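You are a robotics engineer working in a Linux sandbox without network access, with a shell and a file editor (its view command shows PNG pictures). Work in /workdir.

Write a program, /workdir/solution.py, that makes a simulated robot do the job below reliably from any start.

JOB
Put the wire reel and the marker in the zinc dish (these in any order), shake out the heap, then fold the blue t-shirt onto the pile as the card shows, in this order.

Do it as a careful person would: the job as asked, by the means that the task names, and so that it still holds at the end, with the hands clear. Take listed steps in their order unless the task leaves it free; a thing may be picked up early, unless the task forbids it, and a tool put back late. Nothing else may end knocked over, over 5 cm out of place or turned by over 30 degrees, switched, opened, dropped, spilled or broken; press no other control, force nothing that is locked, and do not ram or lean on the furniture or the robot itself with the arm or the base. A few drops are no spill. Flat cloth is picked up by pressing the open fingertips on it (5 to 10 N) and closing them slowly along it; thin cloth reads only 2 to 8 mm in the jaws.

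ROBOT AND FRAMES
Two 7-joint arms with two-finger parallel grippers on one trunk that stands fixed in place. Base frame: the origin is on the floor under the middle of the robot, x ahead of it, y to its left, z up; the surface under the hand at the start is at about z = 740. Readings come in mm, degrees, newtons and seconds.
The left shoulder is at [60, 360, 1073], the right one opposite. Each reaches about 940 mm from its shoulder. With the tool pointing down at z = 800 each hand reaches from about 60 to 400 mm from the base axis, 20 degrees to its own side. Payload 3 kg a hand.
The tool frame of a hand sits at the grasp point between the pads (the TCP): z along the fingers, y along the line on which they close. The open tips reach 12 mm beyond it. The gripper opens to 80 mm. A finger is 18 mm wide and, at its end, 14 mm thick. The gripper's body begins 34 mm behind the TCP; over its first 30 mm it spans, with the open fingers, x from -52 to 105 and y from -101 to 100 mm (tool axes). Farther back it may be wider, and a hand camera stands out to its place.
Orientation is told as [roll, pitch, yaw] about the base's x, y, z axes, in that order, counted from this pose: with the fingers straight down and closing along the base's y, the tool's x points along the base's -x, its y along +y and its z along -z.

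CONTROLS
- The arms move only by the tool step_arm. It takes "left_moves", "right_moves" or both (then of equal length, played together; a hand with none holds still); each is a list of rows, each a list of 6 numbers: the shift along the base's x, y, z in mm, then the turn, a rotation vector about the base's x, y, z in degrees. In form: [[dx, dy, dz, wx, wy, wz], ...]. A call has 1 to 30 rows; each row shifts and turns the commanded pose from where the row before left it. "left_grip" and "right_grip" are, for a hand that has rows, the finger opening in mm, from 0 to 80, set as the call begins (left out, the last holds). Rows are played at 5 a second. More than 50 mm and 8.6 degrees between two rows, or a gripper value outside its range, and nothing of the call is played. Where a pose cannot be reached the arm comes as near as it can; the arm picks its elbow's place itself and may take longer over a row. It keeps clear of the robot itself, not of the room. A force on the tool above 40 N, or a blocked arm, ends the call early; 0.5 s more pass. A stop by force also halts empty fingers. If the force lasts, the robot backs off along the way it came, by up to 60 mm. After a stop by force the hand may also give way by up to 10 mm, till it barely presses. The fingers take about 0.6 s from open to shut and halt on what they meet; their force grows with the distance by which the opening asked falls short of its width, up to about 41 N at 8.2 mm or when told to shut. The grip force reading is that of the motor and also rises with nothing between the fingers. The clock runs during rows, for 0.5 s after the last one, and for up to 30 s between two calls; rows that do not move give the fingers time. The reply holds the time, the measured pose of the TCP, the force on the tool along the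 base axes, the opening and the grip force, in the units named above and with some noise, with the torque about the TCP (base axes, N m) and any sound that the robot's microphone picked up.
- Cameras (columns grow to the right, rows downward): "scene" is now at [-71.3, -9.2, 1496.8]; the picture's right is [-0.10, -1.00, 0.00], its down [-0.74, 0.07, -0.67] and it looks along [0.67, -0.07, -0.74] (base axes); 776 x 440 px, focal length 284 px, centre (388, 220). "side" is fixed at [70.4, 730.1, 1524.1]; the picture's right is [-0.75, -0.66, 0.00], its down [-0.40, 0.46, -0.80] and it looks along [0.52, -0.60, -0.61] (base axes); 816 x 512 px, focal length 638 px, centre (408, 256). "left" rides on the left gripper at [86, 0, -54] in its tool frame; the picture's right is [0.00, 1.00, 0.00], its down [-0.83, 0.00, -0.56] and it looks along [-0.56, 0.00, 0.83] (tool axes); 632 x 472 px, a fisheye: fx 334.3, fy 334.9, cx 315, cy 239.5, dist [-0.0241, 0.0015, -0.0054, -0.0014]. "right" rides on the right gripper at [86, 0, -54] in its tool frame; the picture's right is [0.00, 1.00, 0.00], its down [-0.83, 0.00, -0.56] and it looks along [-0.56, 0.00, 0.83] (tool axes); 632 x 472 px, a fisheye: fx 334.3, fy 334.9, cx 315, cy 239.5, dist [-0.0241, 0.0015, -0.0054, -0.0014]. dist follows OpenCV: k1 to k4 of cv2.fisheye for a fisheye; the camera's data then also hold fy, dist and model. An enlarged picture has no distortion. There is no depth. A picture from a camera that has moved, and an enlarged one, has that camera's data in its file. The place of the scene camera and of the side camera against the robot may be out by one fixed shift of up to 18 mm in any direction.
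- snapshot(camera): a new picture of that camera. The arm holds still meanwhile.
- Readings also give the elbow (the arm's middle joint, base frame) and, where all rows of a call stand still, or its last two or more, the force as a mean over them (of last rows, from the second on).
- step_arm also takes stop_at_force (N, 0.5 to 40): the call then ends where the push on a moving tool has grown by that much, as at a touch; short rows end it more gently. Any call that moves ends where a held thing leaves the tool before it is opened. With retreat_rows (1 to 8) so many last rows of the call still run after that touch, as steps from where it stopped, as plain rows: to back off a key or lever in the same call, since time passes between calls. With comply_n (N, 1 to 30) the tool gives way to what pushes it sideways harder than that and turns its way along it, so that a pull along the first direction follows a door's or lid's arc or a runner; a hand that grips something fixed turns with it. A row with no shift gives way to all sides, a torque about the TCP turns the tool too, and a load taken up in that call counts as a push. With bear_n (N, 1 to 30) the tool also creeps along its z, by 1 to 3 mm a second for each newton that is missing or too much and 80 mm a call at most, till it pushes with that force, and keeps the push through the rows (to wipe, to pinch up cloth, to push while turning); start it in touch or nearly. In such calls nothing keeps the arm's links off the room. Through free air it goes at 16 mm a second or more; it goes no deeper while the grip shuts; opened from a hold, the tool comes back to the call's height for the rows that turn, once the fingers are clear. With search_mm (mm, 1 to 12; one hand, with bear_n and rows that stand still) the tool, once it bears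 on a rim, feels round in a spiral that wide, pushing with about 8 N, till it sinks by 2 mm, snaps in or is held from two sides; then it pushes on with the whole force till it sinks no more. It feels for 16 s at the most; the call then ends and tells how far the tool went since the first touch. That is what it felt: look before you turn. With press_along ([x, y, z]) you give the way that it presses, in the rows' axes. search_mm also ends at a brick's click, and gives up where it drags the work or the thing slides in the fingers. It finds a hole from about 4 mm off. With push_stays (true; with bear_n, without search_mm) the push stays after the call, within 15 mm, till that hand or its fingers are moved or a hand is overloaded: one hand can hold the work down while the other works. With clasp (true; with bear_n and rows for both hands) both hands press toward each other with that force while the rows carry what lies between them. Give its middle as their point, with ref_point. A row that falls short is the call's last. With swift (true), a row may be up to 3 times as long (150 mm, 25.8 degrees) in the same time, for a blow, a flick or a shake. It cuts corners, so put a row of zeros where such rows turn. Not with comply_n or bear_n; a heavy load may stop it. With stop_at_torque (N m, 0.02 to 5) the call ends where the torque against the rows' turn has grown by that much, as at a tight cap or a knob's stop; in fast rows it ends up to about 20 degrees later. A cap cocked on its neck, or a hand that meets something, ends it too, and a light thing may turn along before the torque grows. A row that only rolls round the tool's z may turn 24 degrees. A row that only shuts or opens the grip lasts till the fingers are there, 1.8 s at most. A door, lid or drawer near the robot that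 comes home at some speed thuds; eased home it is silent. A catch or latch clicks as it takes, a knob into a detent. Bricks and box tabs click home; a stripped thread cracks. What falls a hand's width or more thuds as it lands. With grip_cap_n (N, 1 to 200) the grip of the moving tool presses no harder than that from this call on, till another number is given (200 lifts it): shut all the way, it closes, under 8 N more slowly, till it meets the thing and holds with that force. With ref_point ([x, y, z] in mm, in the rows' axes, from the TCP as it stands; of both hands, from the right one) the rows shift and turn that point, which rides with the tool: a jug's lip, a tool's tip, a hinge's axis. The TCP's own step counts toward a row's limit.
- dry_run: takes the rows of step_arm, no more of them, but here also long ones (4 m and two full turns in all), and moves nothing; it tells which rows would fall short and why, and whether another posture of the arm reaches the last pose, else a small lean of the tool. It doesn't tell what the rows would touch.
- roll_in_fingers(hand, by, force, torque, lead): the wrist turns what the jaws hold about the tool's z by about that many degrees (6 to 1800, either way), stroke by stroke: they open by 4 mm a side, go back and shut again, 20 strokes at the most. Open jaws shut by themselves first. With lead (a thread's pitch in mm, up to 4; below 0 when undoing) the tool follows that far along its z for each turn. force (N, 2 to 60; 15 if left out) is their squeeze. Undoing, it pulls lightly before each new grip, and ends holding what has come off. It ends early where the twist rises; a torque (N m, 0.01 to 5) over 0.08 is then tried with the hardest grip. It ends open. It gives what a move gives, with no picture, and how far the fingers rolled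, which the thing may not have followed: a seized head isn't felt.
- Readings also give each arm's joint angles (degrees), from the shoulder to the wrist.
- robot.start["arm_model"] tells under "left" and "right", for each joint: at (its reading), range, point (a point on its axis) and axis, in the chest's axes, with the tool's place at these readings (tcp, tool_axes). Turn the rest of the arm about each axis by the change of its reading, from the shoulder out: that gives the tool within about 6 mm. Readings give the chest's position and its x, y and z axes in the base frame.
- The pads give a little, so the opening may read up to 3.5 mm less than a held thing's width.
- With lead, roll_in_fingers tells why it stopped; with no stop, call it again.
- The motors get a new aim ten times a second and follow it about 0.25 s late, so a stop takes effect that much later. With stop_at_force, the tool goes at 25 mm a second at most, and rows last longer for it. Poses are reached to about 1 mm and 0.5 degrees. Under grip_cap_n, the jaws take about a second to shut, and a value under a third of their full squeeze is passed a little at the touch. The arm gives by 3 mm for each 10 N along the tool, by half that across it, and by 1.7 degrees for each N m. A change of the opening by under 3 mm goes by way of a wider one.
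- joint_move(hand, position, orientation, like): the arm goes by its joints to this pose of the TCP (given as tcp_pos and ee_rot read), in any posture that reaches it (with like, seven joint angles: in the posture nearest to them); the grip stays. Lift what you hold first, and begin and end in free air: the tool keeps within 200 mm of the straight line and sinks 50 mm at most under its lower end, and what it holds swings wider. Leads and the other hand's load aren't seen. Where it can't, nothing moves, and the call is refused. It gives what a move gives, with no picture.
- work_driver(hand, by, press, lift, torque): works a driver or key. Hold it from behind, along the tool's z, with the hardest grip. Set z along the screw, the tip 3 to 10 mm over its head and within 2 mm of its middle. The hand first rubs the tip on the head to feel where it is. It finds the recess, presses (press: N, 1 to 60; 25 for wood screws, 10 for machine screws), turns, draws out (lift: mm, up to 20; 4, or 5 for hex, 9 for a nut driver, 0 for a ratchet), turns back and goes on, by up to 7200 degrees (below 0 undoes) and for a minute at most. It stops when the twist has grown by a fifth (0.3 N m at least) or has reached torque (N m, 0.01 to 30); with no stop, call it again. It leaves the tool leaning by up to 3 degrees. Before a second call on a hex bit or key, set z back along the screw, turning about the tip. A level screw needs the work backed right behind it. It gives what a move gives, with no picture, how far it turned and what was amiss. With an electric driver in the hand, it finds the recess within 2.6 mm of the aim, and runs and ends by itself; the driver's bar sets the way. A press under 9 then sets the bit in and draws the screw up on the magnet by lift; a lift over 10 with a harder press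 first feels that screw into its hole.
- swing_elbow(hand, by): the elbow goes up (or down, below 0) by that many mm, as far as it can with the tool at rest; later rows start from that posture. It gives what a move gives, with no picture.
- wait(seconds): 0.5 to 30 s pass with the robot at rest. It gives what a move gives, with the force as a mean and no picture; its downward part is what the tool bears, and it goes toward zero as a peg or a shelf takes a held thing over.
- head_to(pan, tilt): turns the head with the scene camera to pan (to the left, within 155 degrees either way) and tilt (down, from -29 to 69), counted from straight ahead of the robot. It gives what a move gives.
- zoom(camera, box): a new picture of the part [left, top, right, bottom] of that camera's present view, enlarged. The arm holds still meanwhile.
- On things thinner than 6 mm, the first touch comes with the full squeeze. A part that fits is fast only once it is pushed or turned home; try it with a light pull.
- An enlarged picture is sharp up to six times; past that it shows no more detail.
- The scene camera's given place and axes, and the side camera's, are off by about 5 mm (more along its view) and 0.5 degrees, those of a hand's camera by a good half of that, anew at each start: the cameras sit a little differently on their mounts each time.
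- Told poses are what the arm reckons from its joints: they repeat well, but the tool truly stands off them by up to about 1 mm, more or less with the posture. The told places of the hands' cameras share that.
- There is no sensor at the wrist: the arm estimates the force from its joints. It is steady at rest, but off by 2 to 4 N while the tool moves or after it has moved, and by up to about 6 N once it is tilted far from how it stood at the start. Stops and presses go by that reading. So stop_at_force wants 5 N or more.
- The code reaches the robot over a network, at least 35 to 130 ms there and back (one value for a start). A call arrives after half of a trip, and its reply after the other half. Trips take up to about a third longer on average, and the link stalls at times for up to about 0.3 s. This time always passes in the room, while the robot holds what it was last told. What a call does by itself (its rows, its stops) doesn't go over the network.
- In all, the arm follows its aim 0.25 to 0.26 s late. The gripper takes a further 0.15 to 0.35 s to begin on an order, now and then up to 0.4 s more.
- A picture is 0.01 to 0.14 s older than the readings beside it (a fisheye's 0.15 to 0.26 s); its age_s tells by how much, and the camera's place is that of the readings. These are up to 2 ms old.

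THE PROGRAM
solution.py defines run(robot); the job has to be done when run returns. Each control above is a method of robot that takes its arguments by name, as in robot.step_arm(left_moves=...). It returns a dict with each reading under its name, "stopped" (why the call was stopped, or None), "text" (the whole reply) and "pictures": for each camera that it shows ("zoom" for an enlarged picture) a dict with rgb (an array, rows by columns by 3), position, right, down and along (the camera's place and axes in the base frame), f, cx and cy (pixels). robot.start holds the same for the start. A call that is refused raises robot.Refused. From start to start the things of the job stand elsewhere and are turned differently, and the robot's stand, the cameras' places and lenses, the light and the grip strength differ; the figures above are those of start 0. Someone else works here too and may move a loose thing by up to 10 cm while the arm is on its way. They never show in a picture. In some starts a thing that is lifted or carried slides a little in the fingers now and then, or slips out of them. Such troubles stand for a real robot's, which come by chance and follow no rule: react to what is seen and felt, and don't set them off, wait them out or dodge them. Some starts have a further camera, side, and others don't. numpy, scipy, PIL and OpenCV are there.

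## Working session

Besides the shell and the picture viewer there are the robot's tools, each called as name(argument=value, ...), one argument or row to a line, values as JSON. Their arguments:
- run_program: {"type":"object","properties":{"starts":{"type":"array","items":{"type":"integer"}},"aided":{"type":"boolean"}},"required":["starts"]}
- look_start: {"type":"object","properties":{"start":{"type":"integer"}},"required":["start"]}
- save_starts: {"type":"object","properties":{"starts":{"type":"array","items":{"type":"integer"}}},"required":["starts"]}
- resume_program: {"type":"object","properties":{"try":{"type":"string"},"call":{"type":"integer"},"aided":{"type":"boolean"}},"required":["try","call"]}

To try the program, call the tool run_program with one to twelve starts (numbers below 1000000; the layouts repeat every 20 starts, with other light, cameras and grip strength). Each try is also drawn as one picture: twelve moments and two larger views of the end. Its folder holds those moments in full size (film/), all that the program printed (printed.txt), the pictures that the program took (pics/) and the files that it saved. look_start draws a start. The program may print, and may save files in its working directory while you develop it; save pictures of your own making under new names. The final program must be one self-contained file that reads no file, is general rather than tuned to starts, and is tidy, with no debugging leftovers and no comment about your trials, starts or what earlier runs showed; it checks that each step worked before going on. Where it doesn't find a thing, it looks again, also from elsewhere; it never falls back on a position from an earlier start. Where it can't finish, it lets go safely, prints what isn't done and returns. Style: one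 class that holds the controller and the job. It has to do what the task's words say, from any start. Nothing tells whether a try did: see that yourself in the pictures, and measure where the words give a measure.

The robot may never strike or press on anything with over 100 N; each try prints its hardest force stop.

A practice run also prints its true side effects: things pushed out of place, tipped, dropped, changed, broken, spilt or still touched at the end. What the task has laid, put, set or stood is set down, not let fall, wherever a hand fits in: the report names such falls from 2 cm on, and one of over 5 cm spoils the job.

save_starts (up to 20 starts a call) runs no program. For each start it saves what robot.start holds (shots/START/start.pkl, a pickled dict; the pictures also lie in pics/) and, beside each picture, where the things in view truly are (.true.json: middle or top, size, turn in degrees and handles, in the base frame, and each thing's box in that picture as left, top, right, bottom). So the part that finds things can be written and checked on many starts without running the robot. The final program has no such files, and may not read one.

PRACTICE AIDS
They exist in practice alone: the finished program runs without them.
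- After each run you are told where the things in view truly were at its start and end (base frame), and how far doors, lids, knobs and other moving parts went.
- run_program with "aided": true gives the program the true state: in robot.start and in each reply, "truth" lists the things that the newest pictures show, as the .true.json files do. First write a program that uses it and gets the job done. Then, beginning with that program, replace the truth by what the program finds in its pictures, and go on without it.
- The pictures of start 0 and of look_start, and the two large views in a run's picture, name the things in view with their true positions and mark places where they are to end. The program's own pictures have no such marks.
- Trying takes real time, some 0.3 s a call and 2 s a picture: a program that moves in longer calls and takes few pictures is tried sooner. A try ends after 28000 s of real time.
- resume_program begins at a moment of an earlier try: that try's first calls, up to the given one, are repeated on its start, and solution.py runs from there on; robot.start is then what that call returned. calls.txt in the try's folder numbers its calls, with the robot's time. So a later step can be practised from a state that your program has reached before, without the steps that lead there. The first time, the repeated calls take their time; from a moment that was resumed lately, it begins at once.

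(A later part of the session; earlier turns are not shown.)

run_program(
  starts=[0,1,2,3,4,5,6,7,8,9,10,11],
  aided=true,
)

```text
start 0: the program crashed; ended at 2 s after 2 calls; force stops 0; side effects: none; picture: runs/010_start0/film.png
truly, at the start (base frame, mm): wire reel middle [384.0, 66.0, 754.0], turned 73.0 degrees; odds dish top [763.0, -625.0, 744.0], turned -90.0 degrees; marker middle [492.0, -398.0, 749.0], turned 52.0 degrees; blue t-shirt middle [496.0, -153.0, 784.0], its own corners (two of the hem, then the upper outer ends) [[503.0, -247.0, 743.0], [477.0, -143.0, 742.0], [621.0, -234.0, 752.0], [436.0, -222.0, 741.0]], the middle of its top edge [527.0, -44.0, 744.0], 12% lying open; red towel middle [677.0, 370.0, 760.0], its own corners [[639.0, 365.0, 741.0], [599.0, 300.0, 762.0], [626.0, 326.0, 772.0], [707.0, 492.0, 741.0]], 25% lying open; clamp strap middle [503.0, 539.0, 756.0], turned 2.0 degrees; wing nut middle [426.0, 539.0, 759.0], turned -50.0 degrees; bent rod middle [625.0, 532.0, 762.0], turned -88.0 degrees
truly, at the end (base frame, mm): wire reel middle [384.0, 66.0, 754.0], turned 73.0 degrees; odds dish top [763.0, -625.0, 744.0], turned -90.0 degrees; marker middle [492.0, -398.0, 749.0], turned 52.0 degrees; blue t-shirt middle [496.0, -153.0, 784.0], its own corners (two of the hem, then the upper outer ends) [[503.0, -247.0, 743.0], [477.0, -143.0, 742.0], [621.0, -234.0, 752.0], [436.0, -222.0, 741.0]], the middle of its top edge [527.0, -44.0, 744.0], 12% lying open
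Traceback (most recent call last):
  File "solution.py", line 362, in run
    j.rest();j.snapshot('left');j.snapshot('right');j.call('head_to',pan=0,tilt=50);j.snapshot('scene')
             ~~~~~~~~~~^^^^^^^^
  File "solution.py", line 276, in snapshot
    return self.call('snapshot', camera=camera)['pictures'][camera]
           ~~~~~~~~~^^^^^^^^^^^^^^^^^^^^^^^^^^^
  File "solution.py", line 199, in call
    reply = getattr(self.robot, name)(**arguments)
  File "solution.py", line 345, in f
    P(f"#{s.n} t{o['time_s']:.1f}|{time.time()-s.t0:.0f} {'<'.join(st[:2])} {name if name!='step_arm' else len(k[hs[0]+'_moves'])} {k.get('camera','')}",*[f"{h[0]}:{I(o[h+'_tcp_pos'])} F{I(o[h+'_wrist_force'])} w{o[h+'_gripper_width']} r[{I(o[h+'_ee_rot'])}] q[{I(o[h+'_joint angles'])}]" for h in hs])
                 ~^^^^^^^^^^
KeyError: 'time_s'

start 1: the program crashed; ended at 3 s after 2 calls; force stops 0; side effects: none; picture: runs/010_start1/film.png
truly, at the start (base frame, mm): wire reel middle [412.0, 139.0, 754.0], turned 101.0 degrees; odds dish top [763.0, -525.0, 744.0], turned -90.0 degrees; marker middle [460.0, -288.0, 749.0], turned 57.0 degrees; blue t-shirt middle [496.0, -53.0, 784.0], its own corners (two of the hem, then the upper outer ends) [[503.0, -147.0, 743.0], [477.0, -43.0, 742.0], [621.0, -134.0, 752.0], [436.0, -122.0, 741.0]], the middle of its top edge [527.0, 56.0, 744.0], 12% lying open; red towel middle [677.0, 470.0, 760.0], its own corners [[639.0, 465.0, 741.0], [599.0, 400.0, 762.0], [626.0, 426.0, 772.0], [707.0, 592.0, 741.0]], 25% lying open
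truly, at the end (base frame, mm): wire reel middle [412.0, 139.0, 754.0], turned 101.0 degrees; odds dish top [763.0, -525.0, 744.0], turned -90.0 degrees; marker middle [460.0, -288.0, 749.0], turned 57.0 degrees; blue t-shirt middle [496.0, -53.0, 784.0], its own corners (two of the hem, then the upper outer ends) [[503.0, -147.0, 743.0], [477.0, -43.0, 742.0], [621.0, -134.0, 752.0], [436.0, -122.0, 741.0]], the middle of its top edge [527.0, 56.0, 744.0], 12% lying open
Traceback (most recent call last):
  File "solution.py", line 362, in run
    j.rest();j.snapshot('left');j.snapshot('right');j.call('head_to',pan=0,tilt=50);j.snapshot('scene')
             ~~~~~~~~~~^^^^^^^^
  File "solution.py", line 276, in snapshot
    return self.call('snapshot', camera=camera)['pictures'][camera]
           ~~~~~~~~~^^^^^^^^^^^^^^^^^^^^^^^^^^^
  File "solution.py", line 199, in call
    reply = getattr(self.robot, name)(**arguments)
  File "solution.py", line 345, in f
    P(f"#{s.n} t{o['time_s']:.1f}|{time.time()-s.t0:.0f} {'<'.join(st[:2])} {name if name!='step_arm' else len(k[hs[0]+'_moves'])} {k.get('camera','')}",*[f"{h[0]}:{I(o[h+'_tcp_pos'])} F{I(o[h+'_wrist_force'])} w{o[h+'_gripper_width']} r[{I(o[h+'_ee_rot'])}] q[{I(o[h+'_joint angles'])}]" for h in hs])
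                 ~^^^^^^^^^^
KeyError: 'time_s'

start 2: the program crashed; ended at 2 s after 2 calls; force stops 0; side effects: none; picture: runs/010_start2/film.png
truly, at the start (base frame, mm): wire reel middle [415.0, 139.0, 754.0], turned 75.0 degrees; odds dish top [763.0, -525.0, 744.0], turned -90.0 degrees; marker middle [479.0, -296.0, 749.0], turned 60.0 degrees; blue t-shirt middle [541.0, -36.0, 784.0], its own corners (two of the hem, then the upper outer ends) [[533.0, 57.0, 743.0], [559.0, -47.0, 742.0], [415.0, 44.0, 752.0], [600.0, 32.0, 741.0]], the middle of its top edge [509.0, -146.0, 744.0], 12% lying open; red towel middle [677.0, 470.0, 760.0], its own corners [[638.0, 465.0, 741.0], [599.0, 400.0, 762.0], [626.0, 427.0, 772.0], [707.0, 593.0, 741.0]], 25% lying open
truly, at the end (base frame, mm): wire reel middle [415.0, 139.0, 754.0], turned 75.0 degrees; odds dish top [763.0, -525.0, 744.0], turned -90.0 degrees; marker middle [479.0, -296.0, 749.0], turned 60.0 degrees; blue t-shirt middle [541.0, -36.0, 784.0], its own corners (two of the hem, then the upper outer ends) [[533.0, 57.0, 743.0], [559.0, -47.0, 742.0], [415.0, 44.0, 752.0], [600.0, 32.0, 741.0]], the middle of its top edge [509.0, -146.0, 744.0], 12% lying open
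Traceback (most recent call last):
  File "solution.py", line 362, in run
    j.rest();j.snapshot('left');j.snapshot('right');j.call('head_to',pan=0,tilt=50);j.snapshot('scene')
             ~~~~~~~~~~^^^^^^^^
  File "solution.py", line 276, in snapshot
    return self.call('snapshot', camera=camera)['pictures'][camera]
           ~~~~~~~~~^^^^^^^^^^^^^^^^^^^^^^^^^^^
  File "solution.py", line 199, in call
    reply = getattr(self.robot, name)(**arguments)
  File "solution.py", line 345, in f
    P(f"#{s.n} t{o['time_s']:.1f}|{time.time()-s.t0:.0f} {'<'.join(st[:2])} {name if name!='step_arm' else len(k[hs[0]+'_moves'])} {k.get('camera','')}",*[f"{h[0]}:{I(o[h+'_tcp_pos'])} F{I(o[h+'_wrist_force'])} w{o[h+'_gripper_width']} r[{I(o[h+'_ee_rot'])}] q[{I(o[h+'_joint angles'])}]" for h in hs])
                 ~^^^^^^^^^^
KeyError: 'time_s'

start 3: the program crashed; ended at 2 s after 2 calls; force stops 0; side effects: none; picture: runs/010_start3/film.png
truly, at the start (base frame, mm): wire reel middle [459.0, 185.0, 754.0], turned 94.0 degrees; odds dish top [763.0, -525.0, 744.0], turned -90.0 degrees; marker middle [465.0, -300.0, 749.0], turned 72.0 degrees; blue t-shirt middle [541.0, -36.0, 784.0], its own corners (two of the hem, then the upper outer ends) [[533.0, 57.0, 743.0], [559.0, -47.0, 742.0], [415.0, 44.0, 752.0], [600.0, 32.0, 741.0]], the middle of its top edge [509.0, -146.0, 744.0], 12% lying open; red towel middle [677.0, 470.0, 760.0], its own corners [[638.0, 465.0, 741.0], [599.0, 400.0, 762.0], [626.0, 427.0, 772.0], [707.0, 593.0, 741.0]], 25% lying open; bent rod middle [624.0, 632.0, 762.0], turned -88.0 degrees; clamp strap middle [503.0, 639.0, 756.0], turned 2.0 degrees; wing nut middle [426.0, 639.0, 759.0], turned -50.0 degrees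; bent rod middle [624.0, 714.0, 762.0], turned -92.0 degrees; clamp strap middle [503.0, 714.0, 756.0], turned -3.0 degrees; rod board middle [551.0, 714.0, 749.0], turned -90.0 degrees; wing nut middle [426.0, 714.0, 759.0], turned -70.0 degrees
truly, at the end (base frame, mm): wire reel middle [459.0, 185.0, 754.0], turned 94.0 degrees; odds dish top [763.0, -525.0, 744.0], turned -90.0 degrees; marker middle [465.0, -300.0, 749.0], turned 72.0 degrees; blue t-shirt middle [541.0, -36.0, 784.0], its own corners (two of the hem, then the upper outer ends) [[533.0, 57.0, 743.0], [559.0, -47.0, 742.0], [415.0, 44.0, 752.0], [600.0, 32.0, 741.0]], the middle of its top edge [509.0, -146.0, 744.0], 12% lying open
Traceback (most recent call last):
  File "solution.py", line 362, in run
    j.rest();j.snapshot('left');j.snapshot('right');j.call('head_to',pan=0,tilt=50);j.snapshot('scene')
             ~~~~~~~~~~^^^^^^^^
  File "solution.py", line 276, in snapshot
    return self.call('snapshot', camera=camera)['pictures'][camera]
           ~~~~~~~~~^^^^^^^^^^^^^^^^^^^^^^^^^^^
  File "solution.py", line 199, in call
    reply = getattr(self.robot, name)(**arguments)
  File "solution.py", line 345, in f
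    P(f"#{s.n} t{o['time_s']:.1f}|{time.time()-s.t0:.0f} {'<'.join(st[:2])} {name if name!='step_arm' else len(k[hs[0]+'_moves'])} {k.get('camera','')}",*[f"{h[0]}:{I(o[h+'_tcp_pos'])} F{I(o[h+'_wrist_force'])} w{o[h+'_gripper_width']} r[{I(o[h+'_ee_rot'])}] q[{I(o[h+'_joint angles'])}]" for h in hs])
                 ~^^^^^^^^^^
KeyError: 'time_s'

start 4: the program crashed; ended at 2 s after 2 calls; force stops 0; side effects: none; picture: runs/010_start4/film.png
truly, at the start (base frame, mm): wire reel middle [457.0, -33.0, 754.0], turned 98.0 degrees; odds dish top [763.0, -725.0, 744.0], turned -90.0 degrees; marker middle [430.0, -502.0, 749.0], turned 76.0 degrees; blue t-shirt middle [496.0, -253.0, 784.0], its own corners (two of the hem, then the upper outer ends) [[503.0, -347.0, 743.0], [477.0, -243.0, 742.0], [621.0, -334.0, 752.0], [436.0, -322.0, 741.0]], the middle of its top edge [527.0, -144.0, 744.0], 12% lying open; red towel middle [677.0, 270.0, 760.0], its own corners [[639.0, 265.0, 741.0], [599.0, 200.0, 762.0], [626.0, 226.0, 772.0], [707.0, 392.0, 741.0]], 25% lying open; bent rod middle [625.0, 432.0, 762.0], turned -88.0 degrees; clamp strap middle [503.0, 439.0, 756.0], turned 2.0 degrees; bent rod middle [625.0, 514.0, 762.0], turned -92.0 degrees; wing nut middle [426.0, 439.0, 759.0], turned -50.0 degrees
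truly, at the end (base frame, mm): wire reel middle [457.0, -33.0, 754.0], turned 98.0 degrees; odds dish top [763.0, -725.0, 744.0], turned -90.0 degrees; marker middle [430.0, -502.0, 749.0], turned 76.0 degrees; blue t-shirt middle [496.0, -253.0, 784.0], its own corners (two of the hem, then the upper outer ends) [[503.0, -347.0, 743.0], [477.0, -243.0, 742.0], [621.0, -334.0, 752.0], [436.0, -322.0, 741.0]], the middle of its top edge [527.0, -144.0, 744.0], 12% lying open
Traceback (most recent call last):
  File "solution.py", line 362, in run
    j.rest();j.snapshot('left');j.snapshot('right');j.call('head_to',pan=0,tilt=50);j.snapshot('scene')
             ~~~~~~~~~~^^^^^^^^
  File "solution.py", line 276, in snapshot
    return self.call('snapshot', camera=camera)['pictures'][camera]
           ~~~~~~~~~^^^^^^^^^^^^^^^^^^^^^^^^^^^
  File "solution.py", line 199, in call
    reply = getattr(self.robot, name)(**arguments)
  File "solution.py", line 345, in f
    P(f"#{s.n} t{o['time_s']:.1f}|{time.time()-s.t0:.0f} {'<'.join(st[:2])} {name if name!='step_arm' else len(k[hs[0]+'_moves'])} {k.get('camera','')}",*[f"{h[0]}:{I(o[h+'_tcp_pos'])} F{I(o[h+'_wrist_force'])} w{o[h+'_gripper_width']} r[{I(o[h+'_ee_rot'])}] q[{I(o[h+'_joint angles'])}]" for h in hs])
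                 ~^^^^^^^^^^
KeyError: 'time_s'

start 5: the program crashed; ended at 3 s after 2 calls; force stops 0; side effects: none; picture: runs/010_start5/film.png
truly, at the start (base frame, mm): wire reel middle [431.0, 153.0, 754.0], turned 69.0 degrees; odds dish top [763.0, -525.0, 744.0], turned -90.0 degrees; marker middle [397.0, -280.0, 749.0], turned 59.0 degrees; blue t-shirt middle [541.0, -36.0, 784.0], its own corners (two of the hem, then the upper outer ends) [[533.0, 57.0, 743.0], [559.0, -47.0, 742.0], [415.0, 44.0, 752.0], [600.0, 32.0, 741.0]], the middle of its top edge [509.0, -146.0, 744.0], 12% lying open; red towel middle [677.0, 470.0, 760.0], its own corners [[638.0, 465.0, 741.0], [599.0, 400.0, 762.0], [626.0, 427.0, 772.0], [707.0, 593.0, 741.0]], 25% lying open
truly, at the end (base frame, mm): wire reel middle [431.0, 153.0, 754.0], turned 69.0 degrees; odds dish top [763.0, -525.0, 744.0], turned -90.0 degrees; marker middle [397.0, -280.0, 749.0], turned 59.0 degrees; blue t-shirt middle [541.0, -36.0, 784.0], its own corners (two of the hem, then the upper outer ends) [[533.0, 57.0, 743.0], [559.0, -47.0, 742.0], [415.0, 44.0, 752.0], [600.0, 32.0, 741.0]], the middle of its top edge [509.0, -146.0, 744.0], 12% lying open
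Traceback (most recent call last):
  File "solution.py", line 362, in run
    j.rest();j.snapshot('left');j.snapshot('right');j.call('head_to',pan=0,tilt=50);j.snapshot('scene')
             ~~~~~~~~~~^^^^^^^^
  File "solution.py", line 276, in snapshot
    return self.call('snapshot', camera=camera)['pictures'][camera]
           ~~~~~~~~~^^^^^^^^^^^^^^^^^^^^^^^^^^^
  File "solution.py", line 199, in call
    reply = getattr(self.robot, name)(**arguments)
  File "solution.py", line 345, in f
    P(f"#{s.n} t{o['time_s']:.1f}|{time.time()-s.t0:.0f} {'<'.join(st[:2])} {name if name!='step_arm' else len(k[hs[0]+'_moves'])} {k.get('camera','')}",*[f"{h[0]}:{I(o[h+'_tcp_pos'])} F{I(o[h+'_wrist_force'])} w{o[h+'_gripper_width']} r[{I(o[h+'_ee_rot'])}] q[{I(o[h+'_joint angles'])}]" for h in hs])
                 ~^^^^^^^^^^
KeyError: 'time_s'

start 6: the program crashed; ended at 2 s after 2 calls; force stops 0; side effects: none; picture: runs/010_start6/film.png
truly, at the start (base frame, mm): wire reel middle [363.0, 177.0, 754.0], turned 63.0 degrees; odds dish top [763.0, -525.0, 744.0], turned -90.0 degrees; marker middle [487.0, -293.0, 749.0], turned 109.0 degrees; blue t-shirt middle [541.0, -36.0, 784.0], its own corners (two of the hem, then the upper outer ends) [[533.0, 57.0, 743.0], [559.0, -47.0, 742.0], [415.0, 44.0, 752.0], [600.0, 32.0, 741.0]], the middle of its top edge [509.0, -146.0, 744.0], 12% lying open; red towel middle [677.0, 470.0, 760.0], its own corners [[638.0, 465.0, 741.0], [599.0, 400.0, 762.0], [626.0, 427.0, 772.0], [707.0, 593.0, 741.0]], 25% lying open; bent rod middle [624.0, 632.0, 762.0], turned -88.0 degrees; clamp strap middle [503.0, 639.0, 756.0], turned 2.0 degrees; wing nut middle [426.0, 639.0, 759.0], turned -50.0 degrees
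truly, at the end (base frame, mm): wire reel middle [363.0, 177.0, 754.0], turned 63.0 degrees; odds dish top [763.0, -525.0, 744.0], turned -90.0 degrees; marker middle [487.0, -293.0, 749.0], turned 109.0 degrees; blue t-shirt middle [541.0, -36.0, 784.0], its own corners (two of the hem, then the upper outer ends) [[533.0, 57.0, 743.0], [559.0, -47.0, 742.0], [415.0, 44.0, 752.0], [600.0, 32.0, 741.0]], the middle of its top edge [509.0, -146.0, 744.0], 12% lying open
Traceback (most recent call last):
  File "solution.py", line 362, in run
    j.rest();j.snapshot('left');j.snapshot('right');j.call('head_to',pan=0,tilt=50);j.snapshot('scene')
             ~~~~~~~~~~^^^^^^^^
  File "solution.py", line 276, in snapshot
    return self.call('snapshot', camera=camera)['pictures'][camera]
           ~~~~~~~~~^^^^^^^^^^^^^^^^^^^^^^^^^^^
  File "solution.py", line 199, in call
    reply = getattr(self.robot, name)(**arguments)
  File "solution.py", line 345, in f
    P(f"#{s.n} t{o['time_s']:.1f}|{time.time()-s.t0:.0f} {'<'.join(st[:2])} {name if name!='step_arm' else len(k[hs[0]+'_moves'])} {k.get('camera','')}",*[f"{h[0]}:{I(o[h+'_tcp_pos'])} F{I(o[h+'_wrist_force'])} w{o[h+'_gripper_width']} r[{I(o[h+'_ee_rot'])}] q[{I(o[h+'_joint angles'])}]" for h in hs])
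                 ~^^^^^^^^^^
KeyError: 'time_s'

start 7: the program crashed; ended at 2 s after 2 calls; force stops 0; side effects: none; picture: runs/010_start7/film.png
truly, at the start (base frame, mm): wire reel middle [416.0, 174.0, 754.0], turned 64.0 degrees; odds dish top [763.0, -525.0, 744.0], turned -90.0 degrees; marker middle [474.0, -283.0, 749.0], turned 51.0 degrees; blue t-shirt middle [496.0, -53.0, 784.0], its own corners (two of the hem, then the upper outer ends) [[503.0, -147.0, 743.0], [477.0, -43.0, 742.0], [621.0, -134.0, 752.0], [436.0, -122.0, 741.0]], the middle of its top edge [527.0, 56.0, 744.0], 12% lying open; red towel middle [677.0, 470.0, 760.0], its own corners [[639.0, 465.0, 741.0], [599.0, 400.0, 762.0], [626.0, 426.0, 772.0], [707.0, 592.0, 741.0]], 25% lying open; bent rod middle [625.0, 632.0, 762.0], turned -88.0 degrees
truly, at the end (base frame, mm): wire reel middle [416.0, 174.0, 754.0], turned 64.0 degrees; odds dish top [763.0, -525.0, 744.0], turned -90.0 degrees; marker middle [474.0, -283.0, 749.0], turned 51.0 degrees; blue t-shirt middle [496.0, -53.0, 784.0], its own corners (two of the hem, then the upper outer ends) [[503.0, -147.0, 743.0], [477.0, -43.0, 742.0], [621.0, -134.0, 752.0], [436.0, -122.0, 741.0]], the middle of its top edge [527.0, 56.0, 744.0], 12% lying open
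Traceback (most recent call last):
  File "solution.py", line 362, in run
    j.rest();j.snapshot('left');j.snapshot('right');j.call('head_to',pan=0,tilt=50);j.snapshot('scene')
             ~~~~~~~~~~^^^^^^^^
  File "solution.py", line 276, in snapshot
    return self.call('snapshot', camera=camera)['pictures'][camera]
           ~~~~~~~~~^^^^^^^^^^^^^^^^^^^^^^^^^^^
  File "solution.py", line 199, in call
    reply = getattr(self.robot, name)(**arguments)
  File "solution.py", line 345, in f
    P(f"#{s.n} t{o['time_s']:.1f}|{time.time()-s.t0:.0f} {'<'.join(st[:2])} {name if name!='step_arm' else len(k[hs[0]+'_moves'])} {k.get('camera','')}",*[f"{h[0]}:{I(o[h+'_tcp_pos'])} F{I(o[h+'_wrist_force'])} w{o[h+'_gripper_width']} r[{I(o[h+'_ee_rot'])}] q[{I(o[h+'_joint angles'])}]" for h in hs])
                 ~^^^^^^^^^^
KeyError: 'time_s'

start 8: the program crashed; ended at 2 s after 2 calls; force stops 0; side effects: none; picture: runs/010_start8/film.png
truly, at the start (base frame, mm): wire reel middle [414.0, 55.0, 754.0], turned 66.0 degrees; odds dish top [763.0, -625.0, 744.0], turned -90.0 degrees; marker middle [478.0, -376.0, 749.0], turned 88.0 degrees; blue t-shirt middle [496.0, -153.0, 784.0], its own corners (two of the hem, then the upper outer ends) [[503.0, -247.0, 743.0], [477.0, -143.0, 742.0], [621.0, -234.0, 752.0], [436.0, -222.0, 741.0]], the middle of its top edge [527.0, -44.0, 744.0], 12% lying open; red towel middle [677.0, 370.0, 760.0], its own corners [[639.0, 365.0, 741.0], [599.0, 300.0, 762.0], [626.0, 326.0, 772.0], [707.0, 492.0, 741.0]], 25% lying open
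truly, at the end (base frame, mm): wire reel middle [414.0, 55.0, 754.0], turned 66.0 degrees; odds dish top [763.0, -625.0, 744.0], turned -90.0 degrees; marker middle [478.0, -376.0, 749.0], turned 88.0 degrees; blue t-shirt middle [496.0, -153.0, 784.0], its own corners (two of the hem, then the upper outer ends) [[503.0, -247.0, 743.0], [477.0, -143.0, 742.0], [621.0, -234.0, 752.0], [436.0, -222.0, 741.0]], the middle of its top edge [527.0, -44.0, 744.0], 12% lying open
Traceback (most recent call last):
  File "solution.py", line 362, in run
    j.rest();j.snapshot('left');j.snapshot('right');j.call('head_to',pan=0,tilt=50);j.snapshot('scene')
             ~~~~~~~~~~^^^^^^^^
  File "solution.py", line 276, in snapshot
    return self.call('snapshot', camera=camera)['pictures'][camera]
           ~~~~~~~~~^^^^^^^^^^^^^^^^^^^^^^^^^^^
  File "solution.py", line 199, in call
    reply = getattr(self.robot, name)(**arguments)
  File "solution.py", line 345, in f
    P(f"#{s.n} t{o['time_s']:.1f}|{time.time()-s.t0:.0f} {'<'.join(st[:2])} {name if name!='step_arm' else len(k[hs[0]+'_moves'])} {k.get('camera','')}",*[f"{h[0]}:{I(o[h+'_tcp_pos'])} F{I(o[h+'_wrist_force'])} w{o[h+'_gripper_width']} r[{I(o[h+'_ee_rot'])}] q[{I(o[h+'_joint angles'])}]" for h in hs])
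                 ~^^^^^^^^^^
KeyError: 'time_s'

start 9: the program crashed; ended at 2 s after 2 calls; force stops 0; side effects: none; picture: runs/010_start9/film.png
truly, at the start (base frame, mm): wire reel middle [401.0, 88.0, 754.0], turned 102.0 degrees; odds dish top [763.0, -625.0, 744.0], turned -90.0 degrees; marker middle [470.0, -398.0, 749.0], turned 102.0 degrees; blue t-shirt middle [496.0, -153.0, 784.0], its own corners (two of the hem, then the upper outer ends) [[503.0, -247.0, 743.0], [477.0, -143.0, 742.0], [621.0, -233.0, 752.0], [436.0, -222.0, 741.0]], the middle of its top edge [527.0, -44.0, 744.0], 12% lying open; red towel middle [677.0, 370.0, 760.0], its own corners [[638.0, 365.0, 741.0], [599.0, 300.0, 762.0], [626.0, 327.0, 772.0], [707.0, 493.0, 741.0]], 25% lying open
truly, at the end (base frame, mm): wire reel middle [401.0, 88.0, 754.0], turned 102.0 degrees; odds dish top [763.0, -625.0, 744.0], turned -90.0 degrees; marker middle [470.0, -398.0, 749.0], turned 102.0 degrees; blue t-shirt middle [496.0, -153.0, 784.0], its own corners (two of the hem, then the upper outer ends) [[503.0, -247.0, 743.0], [477.0, -143.0, 742.0], [621.0, -233.0, 752.0], [436.0, -222.0, 741.0]], the middle of its top edge [527.0, -44.0, 744.0], 12% lying open
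Traceback (most recent call last):
  File "solution.py", line 362, in run
    j.rest();j.snapshot('left');j.snapshot('right');j.call('head_to',pan=0,tilt=50);j.snapshot('scene')
             ~~~~~~~~~~^^^^^^^^
  File "solution.py", line 276, in snapshot
    return self.call('snapshot', camera=camera)['pictures'][camera]
           ~~~~~~~~~^^^^^^^^^^^^^^^^^^^^^^^^^^^
  File "solution.py", line 199, in call
    reply = getattr(self.robot, name)(**arguments)
  File "solution.py", line 345, in f
    P(f"#{s.n} t{o['time_s']:.1f}|{time.time()-s.t0:.0f} {'<'.join(st[:2])} {name if name!='step_arm' else len(k[hs[0]+'_moves'])} {k.get('camera','')}",*[f"{h[0]}:{I(o[h+'_tcp_pos'])} F{I(o[h+'_wrist_force'])} w{o[h+'_gripper_width']} r[{I(o[h+'_ee_rot'])}] q[{I(o[h+'_joint angles'])}]" for h in hs])
                 ~^^^^^^^^^^
KeyError: 'time_s'

start 10: the program crashed; ended at 3 s after 2 calls; force stops 0; side effects: none; picture: runs/010_start10/film.png
truly, at the start (base frame, mm): wire reel middle [439.0, 192.0, 754.0], turned 117.0 degrees; odds dish top [763.0, -525.0, 744.0], turned -90.0 degrees; marker middle [451.0, -275.0, 749.0], turned 87.0 degrees; blue t-shirt middle [541.0, -36.0, 784.0], its own corners (two of the hem, then the upper outer ends) [[533.0, 57.0, 743.0], [559.0, -47.0, 742.0], [415.0, 44.0, 752.0], [600.0, 32.0, 741.0]], the middle of its top edge [509.0, -146.0, 744.0], 12% lying open; red towel middle [677.0, 470.0, 760.0], its own corners [[638.0, 465.0, 741.0], [599.0, 400.0, 762.0], [626.0, 427.0, 772.0], [707.0, 593.0, 741.0]], 25% lying open
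truly, at the end (base frame, mm): wire reel middle [439.0, 192.0, 754.0], turned 117.0 degrees; odds dish top [763.0, -525.0, 744.0], turned -90.0 degrees; marker middle [451.0, -275.0, 749.0], turned 87.0 degrees; blue t-shirt middle [541.0, -36.0, 784.0], its own corners (two of the hem, then the upper outer ends) [[533.0, 57.0, 743.0], [559.0, -47.0, 742.0], [415.0, 44.0, 752.0], [600.0, 32.0, 741.0]], the middle of its top edge [509.0, -146.0, 744.0], 12% lying open
Traceback (most recent call last):
  File "solution.py", line 362, in run
    j.rest();j.snapshot('left');j.snapshot('right');j.call('head_to',pan=0,tilt=50);j.snapshot('scene')
             ~~~~~~~~~~^^^^^^^^
  File "solution.py", line 276, in snapshot
    return self.call('snapshot', camera=camera)['pictures'][camera]
           ~~~~~~~~~^^^^^^^^^^^^^^^^^^^^^^^^^^^
  File "solution.py", line 199, in call
    reply = getattr(self.robot, name)(**arguments)
  File "solution.py", line 345, in f
    P(f"#{s.n} t{o['time_s']:.1f}|{time.time()-s.t0:.0f} {'<'.join(st[:2])} {name if name!='step_arm' else len(k[hs[0]+'_moves'])} {k.get('camera','')}",*[f"{h[0]}:{I(o[h+'_tcp_pos'])} F{I(o[h+'_wrist_force'])} w{o[h+'_gripper_width']} r[{I(o[h+'_ee_rot'])}] q[{I(o[h+'_joint angles'])}]" for h in hs])
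                 ~^^^^^^^^^^
KeyError: 'time_s'

start 11: the program crashed; ended at 2 s after 2 calls; force stops 0; side effects: none; picture: runs/010_start11/film.png
truly, at the start (base frame, mm): wire reel middle [433.0, 191.0, 754.0], turned 51.0 degrees; odds dish top [763.0, -525.0, 744.0], turned -90.0 degrees; marker middle [488.0, -290.0, 749.0], turned 52.0 degrees; blue t-shirt middle [496.0, -53.0, 784.0], its own corners (two of the hem, then the upper outer ends) [[503.0, -147.0, 743.0], [477.0, -43.0, 742.0], [621.0, -133.0, 752.0], [436.0, -122.0, 741.0]], the middle of its top edge [527.0, 56.0, 744.0], 12% lying open; red towel middle [677.0, 470.0, 760.0], its own corners [[638.0, 465.0, 741.0], [599.0, 400.0, 762.0], [626.0, 427.0, 772.0], [707.0, 593.0, 741.0]], 25% lying open
truly, at the end (base frame, mm): wire reel middle [433.0, 191.0, 754.0], turned 51.0 degrees; odds dish top [763.0, -525.0, 744.0], turned -90.0 degrees; marker middle [488.0, -290.0, 749.0], turned 52.0 degrees; blue t-shirt middle [496.0, -53.0, 784.0], its own corners (two of the hem, then the upper outer ends) [[503.0, -147.0, 743.0], [477.0, -43.0, 742.0], [621.0, -133.0, 752.0], [436.0, -122.0, 741.0]], the middle of its top edge [527.0, 56.0, 744.0], 12% lying open
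Traceback (most recent call last):
  File "solution.py", line 362, in run
    j.rest();j.snapshot('left');j.snapshot('right');j.call('head_to',pan=0,tilt=50);j.snapshot('scene')
             ~~~~~~~~~~^^^^^^^^
  File "solution.py", line 276, in snapshot
    return self.call('snapshot', camera=camera)['pictures'][camera]
           ~~~~~~~~~^^^^^^^^^^^^^^^^^^^^^^^^^^^
  File "solution.py", line 199, in call
    reply = getattr(self.robot, name)(**arguments)
  File "solution.py", line 345, in f
    P(f"#{s.n} t{o['time_s']:.1f}|{time.time()-s.t0:.0f} {'<'.join(st[:2])} {name if name!='step_arm' else len(k[hs[0]+'_moves'])} {k.get('camera','')}",*[f"{h[0]}:{I(o[h+'_tcp_pos'])} F{I(o[h+'_wrist_force'])} w{o[h+'_gripper_width']} r[{I(o[h+'_ee_rot'])}] q[{I(o[h+'_joint angles'])}]" for h in hs])
                 ~^^^^^^^^^^
KeyError: 'time_s'
```

```bash
cd /workdir; ls; ls dev dev/p dev/sim; cat dev/p/z_debug.py; cat dev/mk.sh; cat dev/lg.sh
```

```text
__pycache__
dev
pics
runs
shots
solution.py
start0
dev:
cam.py
col.py
expA.py
lg.sh
lib.py
mk.sh
out
p
sheet.py
show.py
sim
v1.py
v2.py
v3.py
var.py

dev/p:
a_head.py
b_motion.py
z_debug.py

dev/sim:
cloth.py
e1.py
e2.py
ex.py
f1.py
f2.py
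heap1.npy
heap10.npy
heap11.npy
heap2.npy
heap3.npy
heap5.npy
heap6.npy
heap7.npy
jit.py
t1.py
t2.py
vs.sh
world.py


import time
LOG=open('log.txt','w',buffering=1)
def P(*a): print(*[np.round(x).astype(int).tolist() if isinstance(x,np.ndarray) else round(x,2) if isinstance(x,float) else x for x in a],file=LOG)
class Spy:
    def __init__(s,robot): s.r=robot;s.start=robot.start;s.Refused=robot.Refused;s.t0=time.time();s.n=0;s.truth=robot.start.get('truth');s.last=None
    def __getattr__(s,name):
        def f(**k):
            import sys
            fr=sys._getframe(1);st=[]
            while fr and len(st)<3:
                if fr.f_code.co_name not in('call','move','stand','snapshot','<listcomp>','<dictcomp>','run','<module>'): st.append(fr.f_code.co_name)
                fr=fr.f_back
            o=getattr(s.r,name)(**k);s.n+=1
            hs=[h for h in HANDS if h+'_moves' in k or k.get('hand')==h];I=lambda v:','.join('%d'%round(x) for x in v)
            P(f"#{s.n} t{o['time_s']:.1f}|{time.time()-s.t0:.0f} {'<'.join(st[:2])} {name if name!='step_arm' else len(k[hs[0]+'_moves'])} {k.get('camera','')}",*[f"{h[0]}:{I(o[h+'_tcp_pos'])} F{I(o[h+'_wrist_force'])} w{o[h+'_gripper_width']} r[{I(o[h+'_ee_rot'])}] q[{I(o[h+'_joint angles'])}]" for h in hs])
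            ex=[l for l in o['text'].split('\n') if l and not l.startswith(('time_s','left_','right_','chest','head','left joints','right joints','stops so far'))]
            if ex and name not in('snapshot','zoom'): P('     !',' / '.join(ex)[:330])
            if 'truth' in o:
                s.truth=o['truth'];t=s.thing('blue t-shirt')
                if t and name in('snapshot','zoom'):
                    line='     shirt %s top %d open %.2f'%(' '.join(I(c) for c in t['own_corners']+[t['neck']]),t['top_z'],t['lies_open'])
                    if line!=s.last: P(line)
                    s.last=line
            return o
        return f
    def thing(s,n):
        T=[t for t in s.truth or [] if t['name']==n]
        return max(T,key=lambda t:t.get('centre',[0,0,0])[2]) if T else None
#!/bin/bash
# job + logging + what comes on stdin
cat /workdir/dev/p/[a-y]_*.py /workdir/dev/p/z_debug.py - > /workdir/solution.py
#!/bin/bash
sed 's/ q\[[^]]*\]//g; s/ r\[[^]]*\]//g; s/, /,/g' /workdir/runs/$1/log.txt | cut -c1-${2:-190}
```

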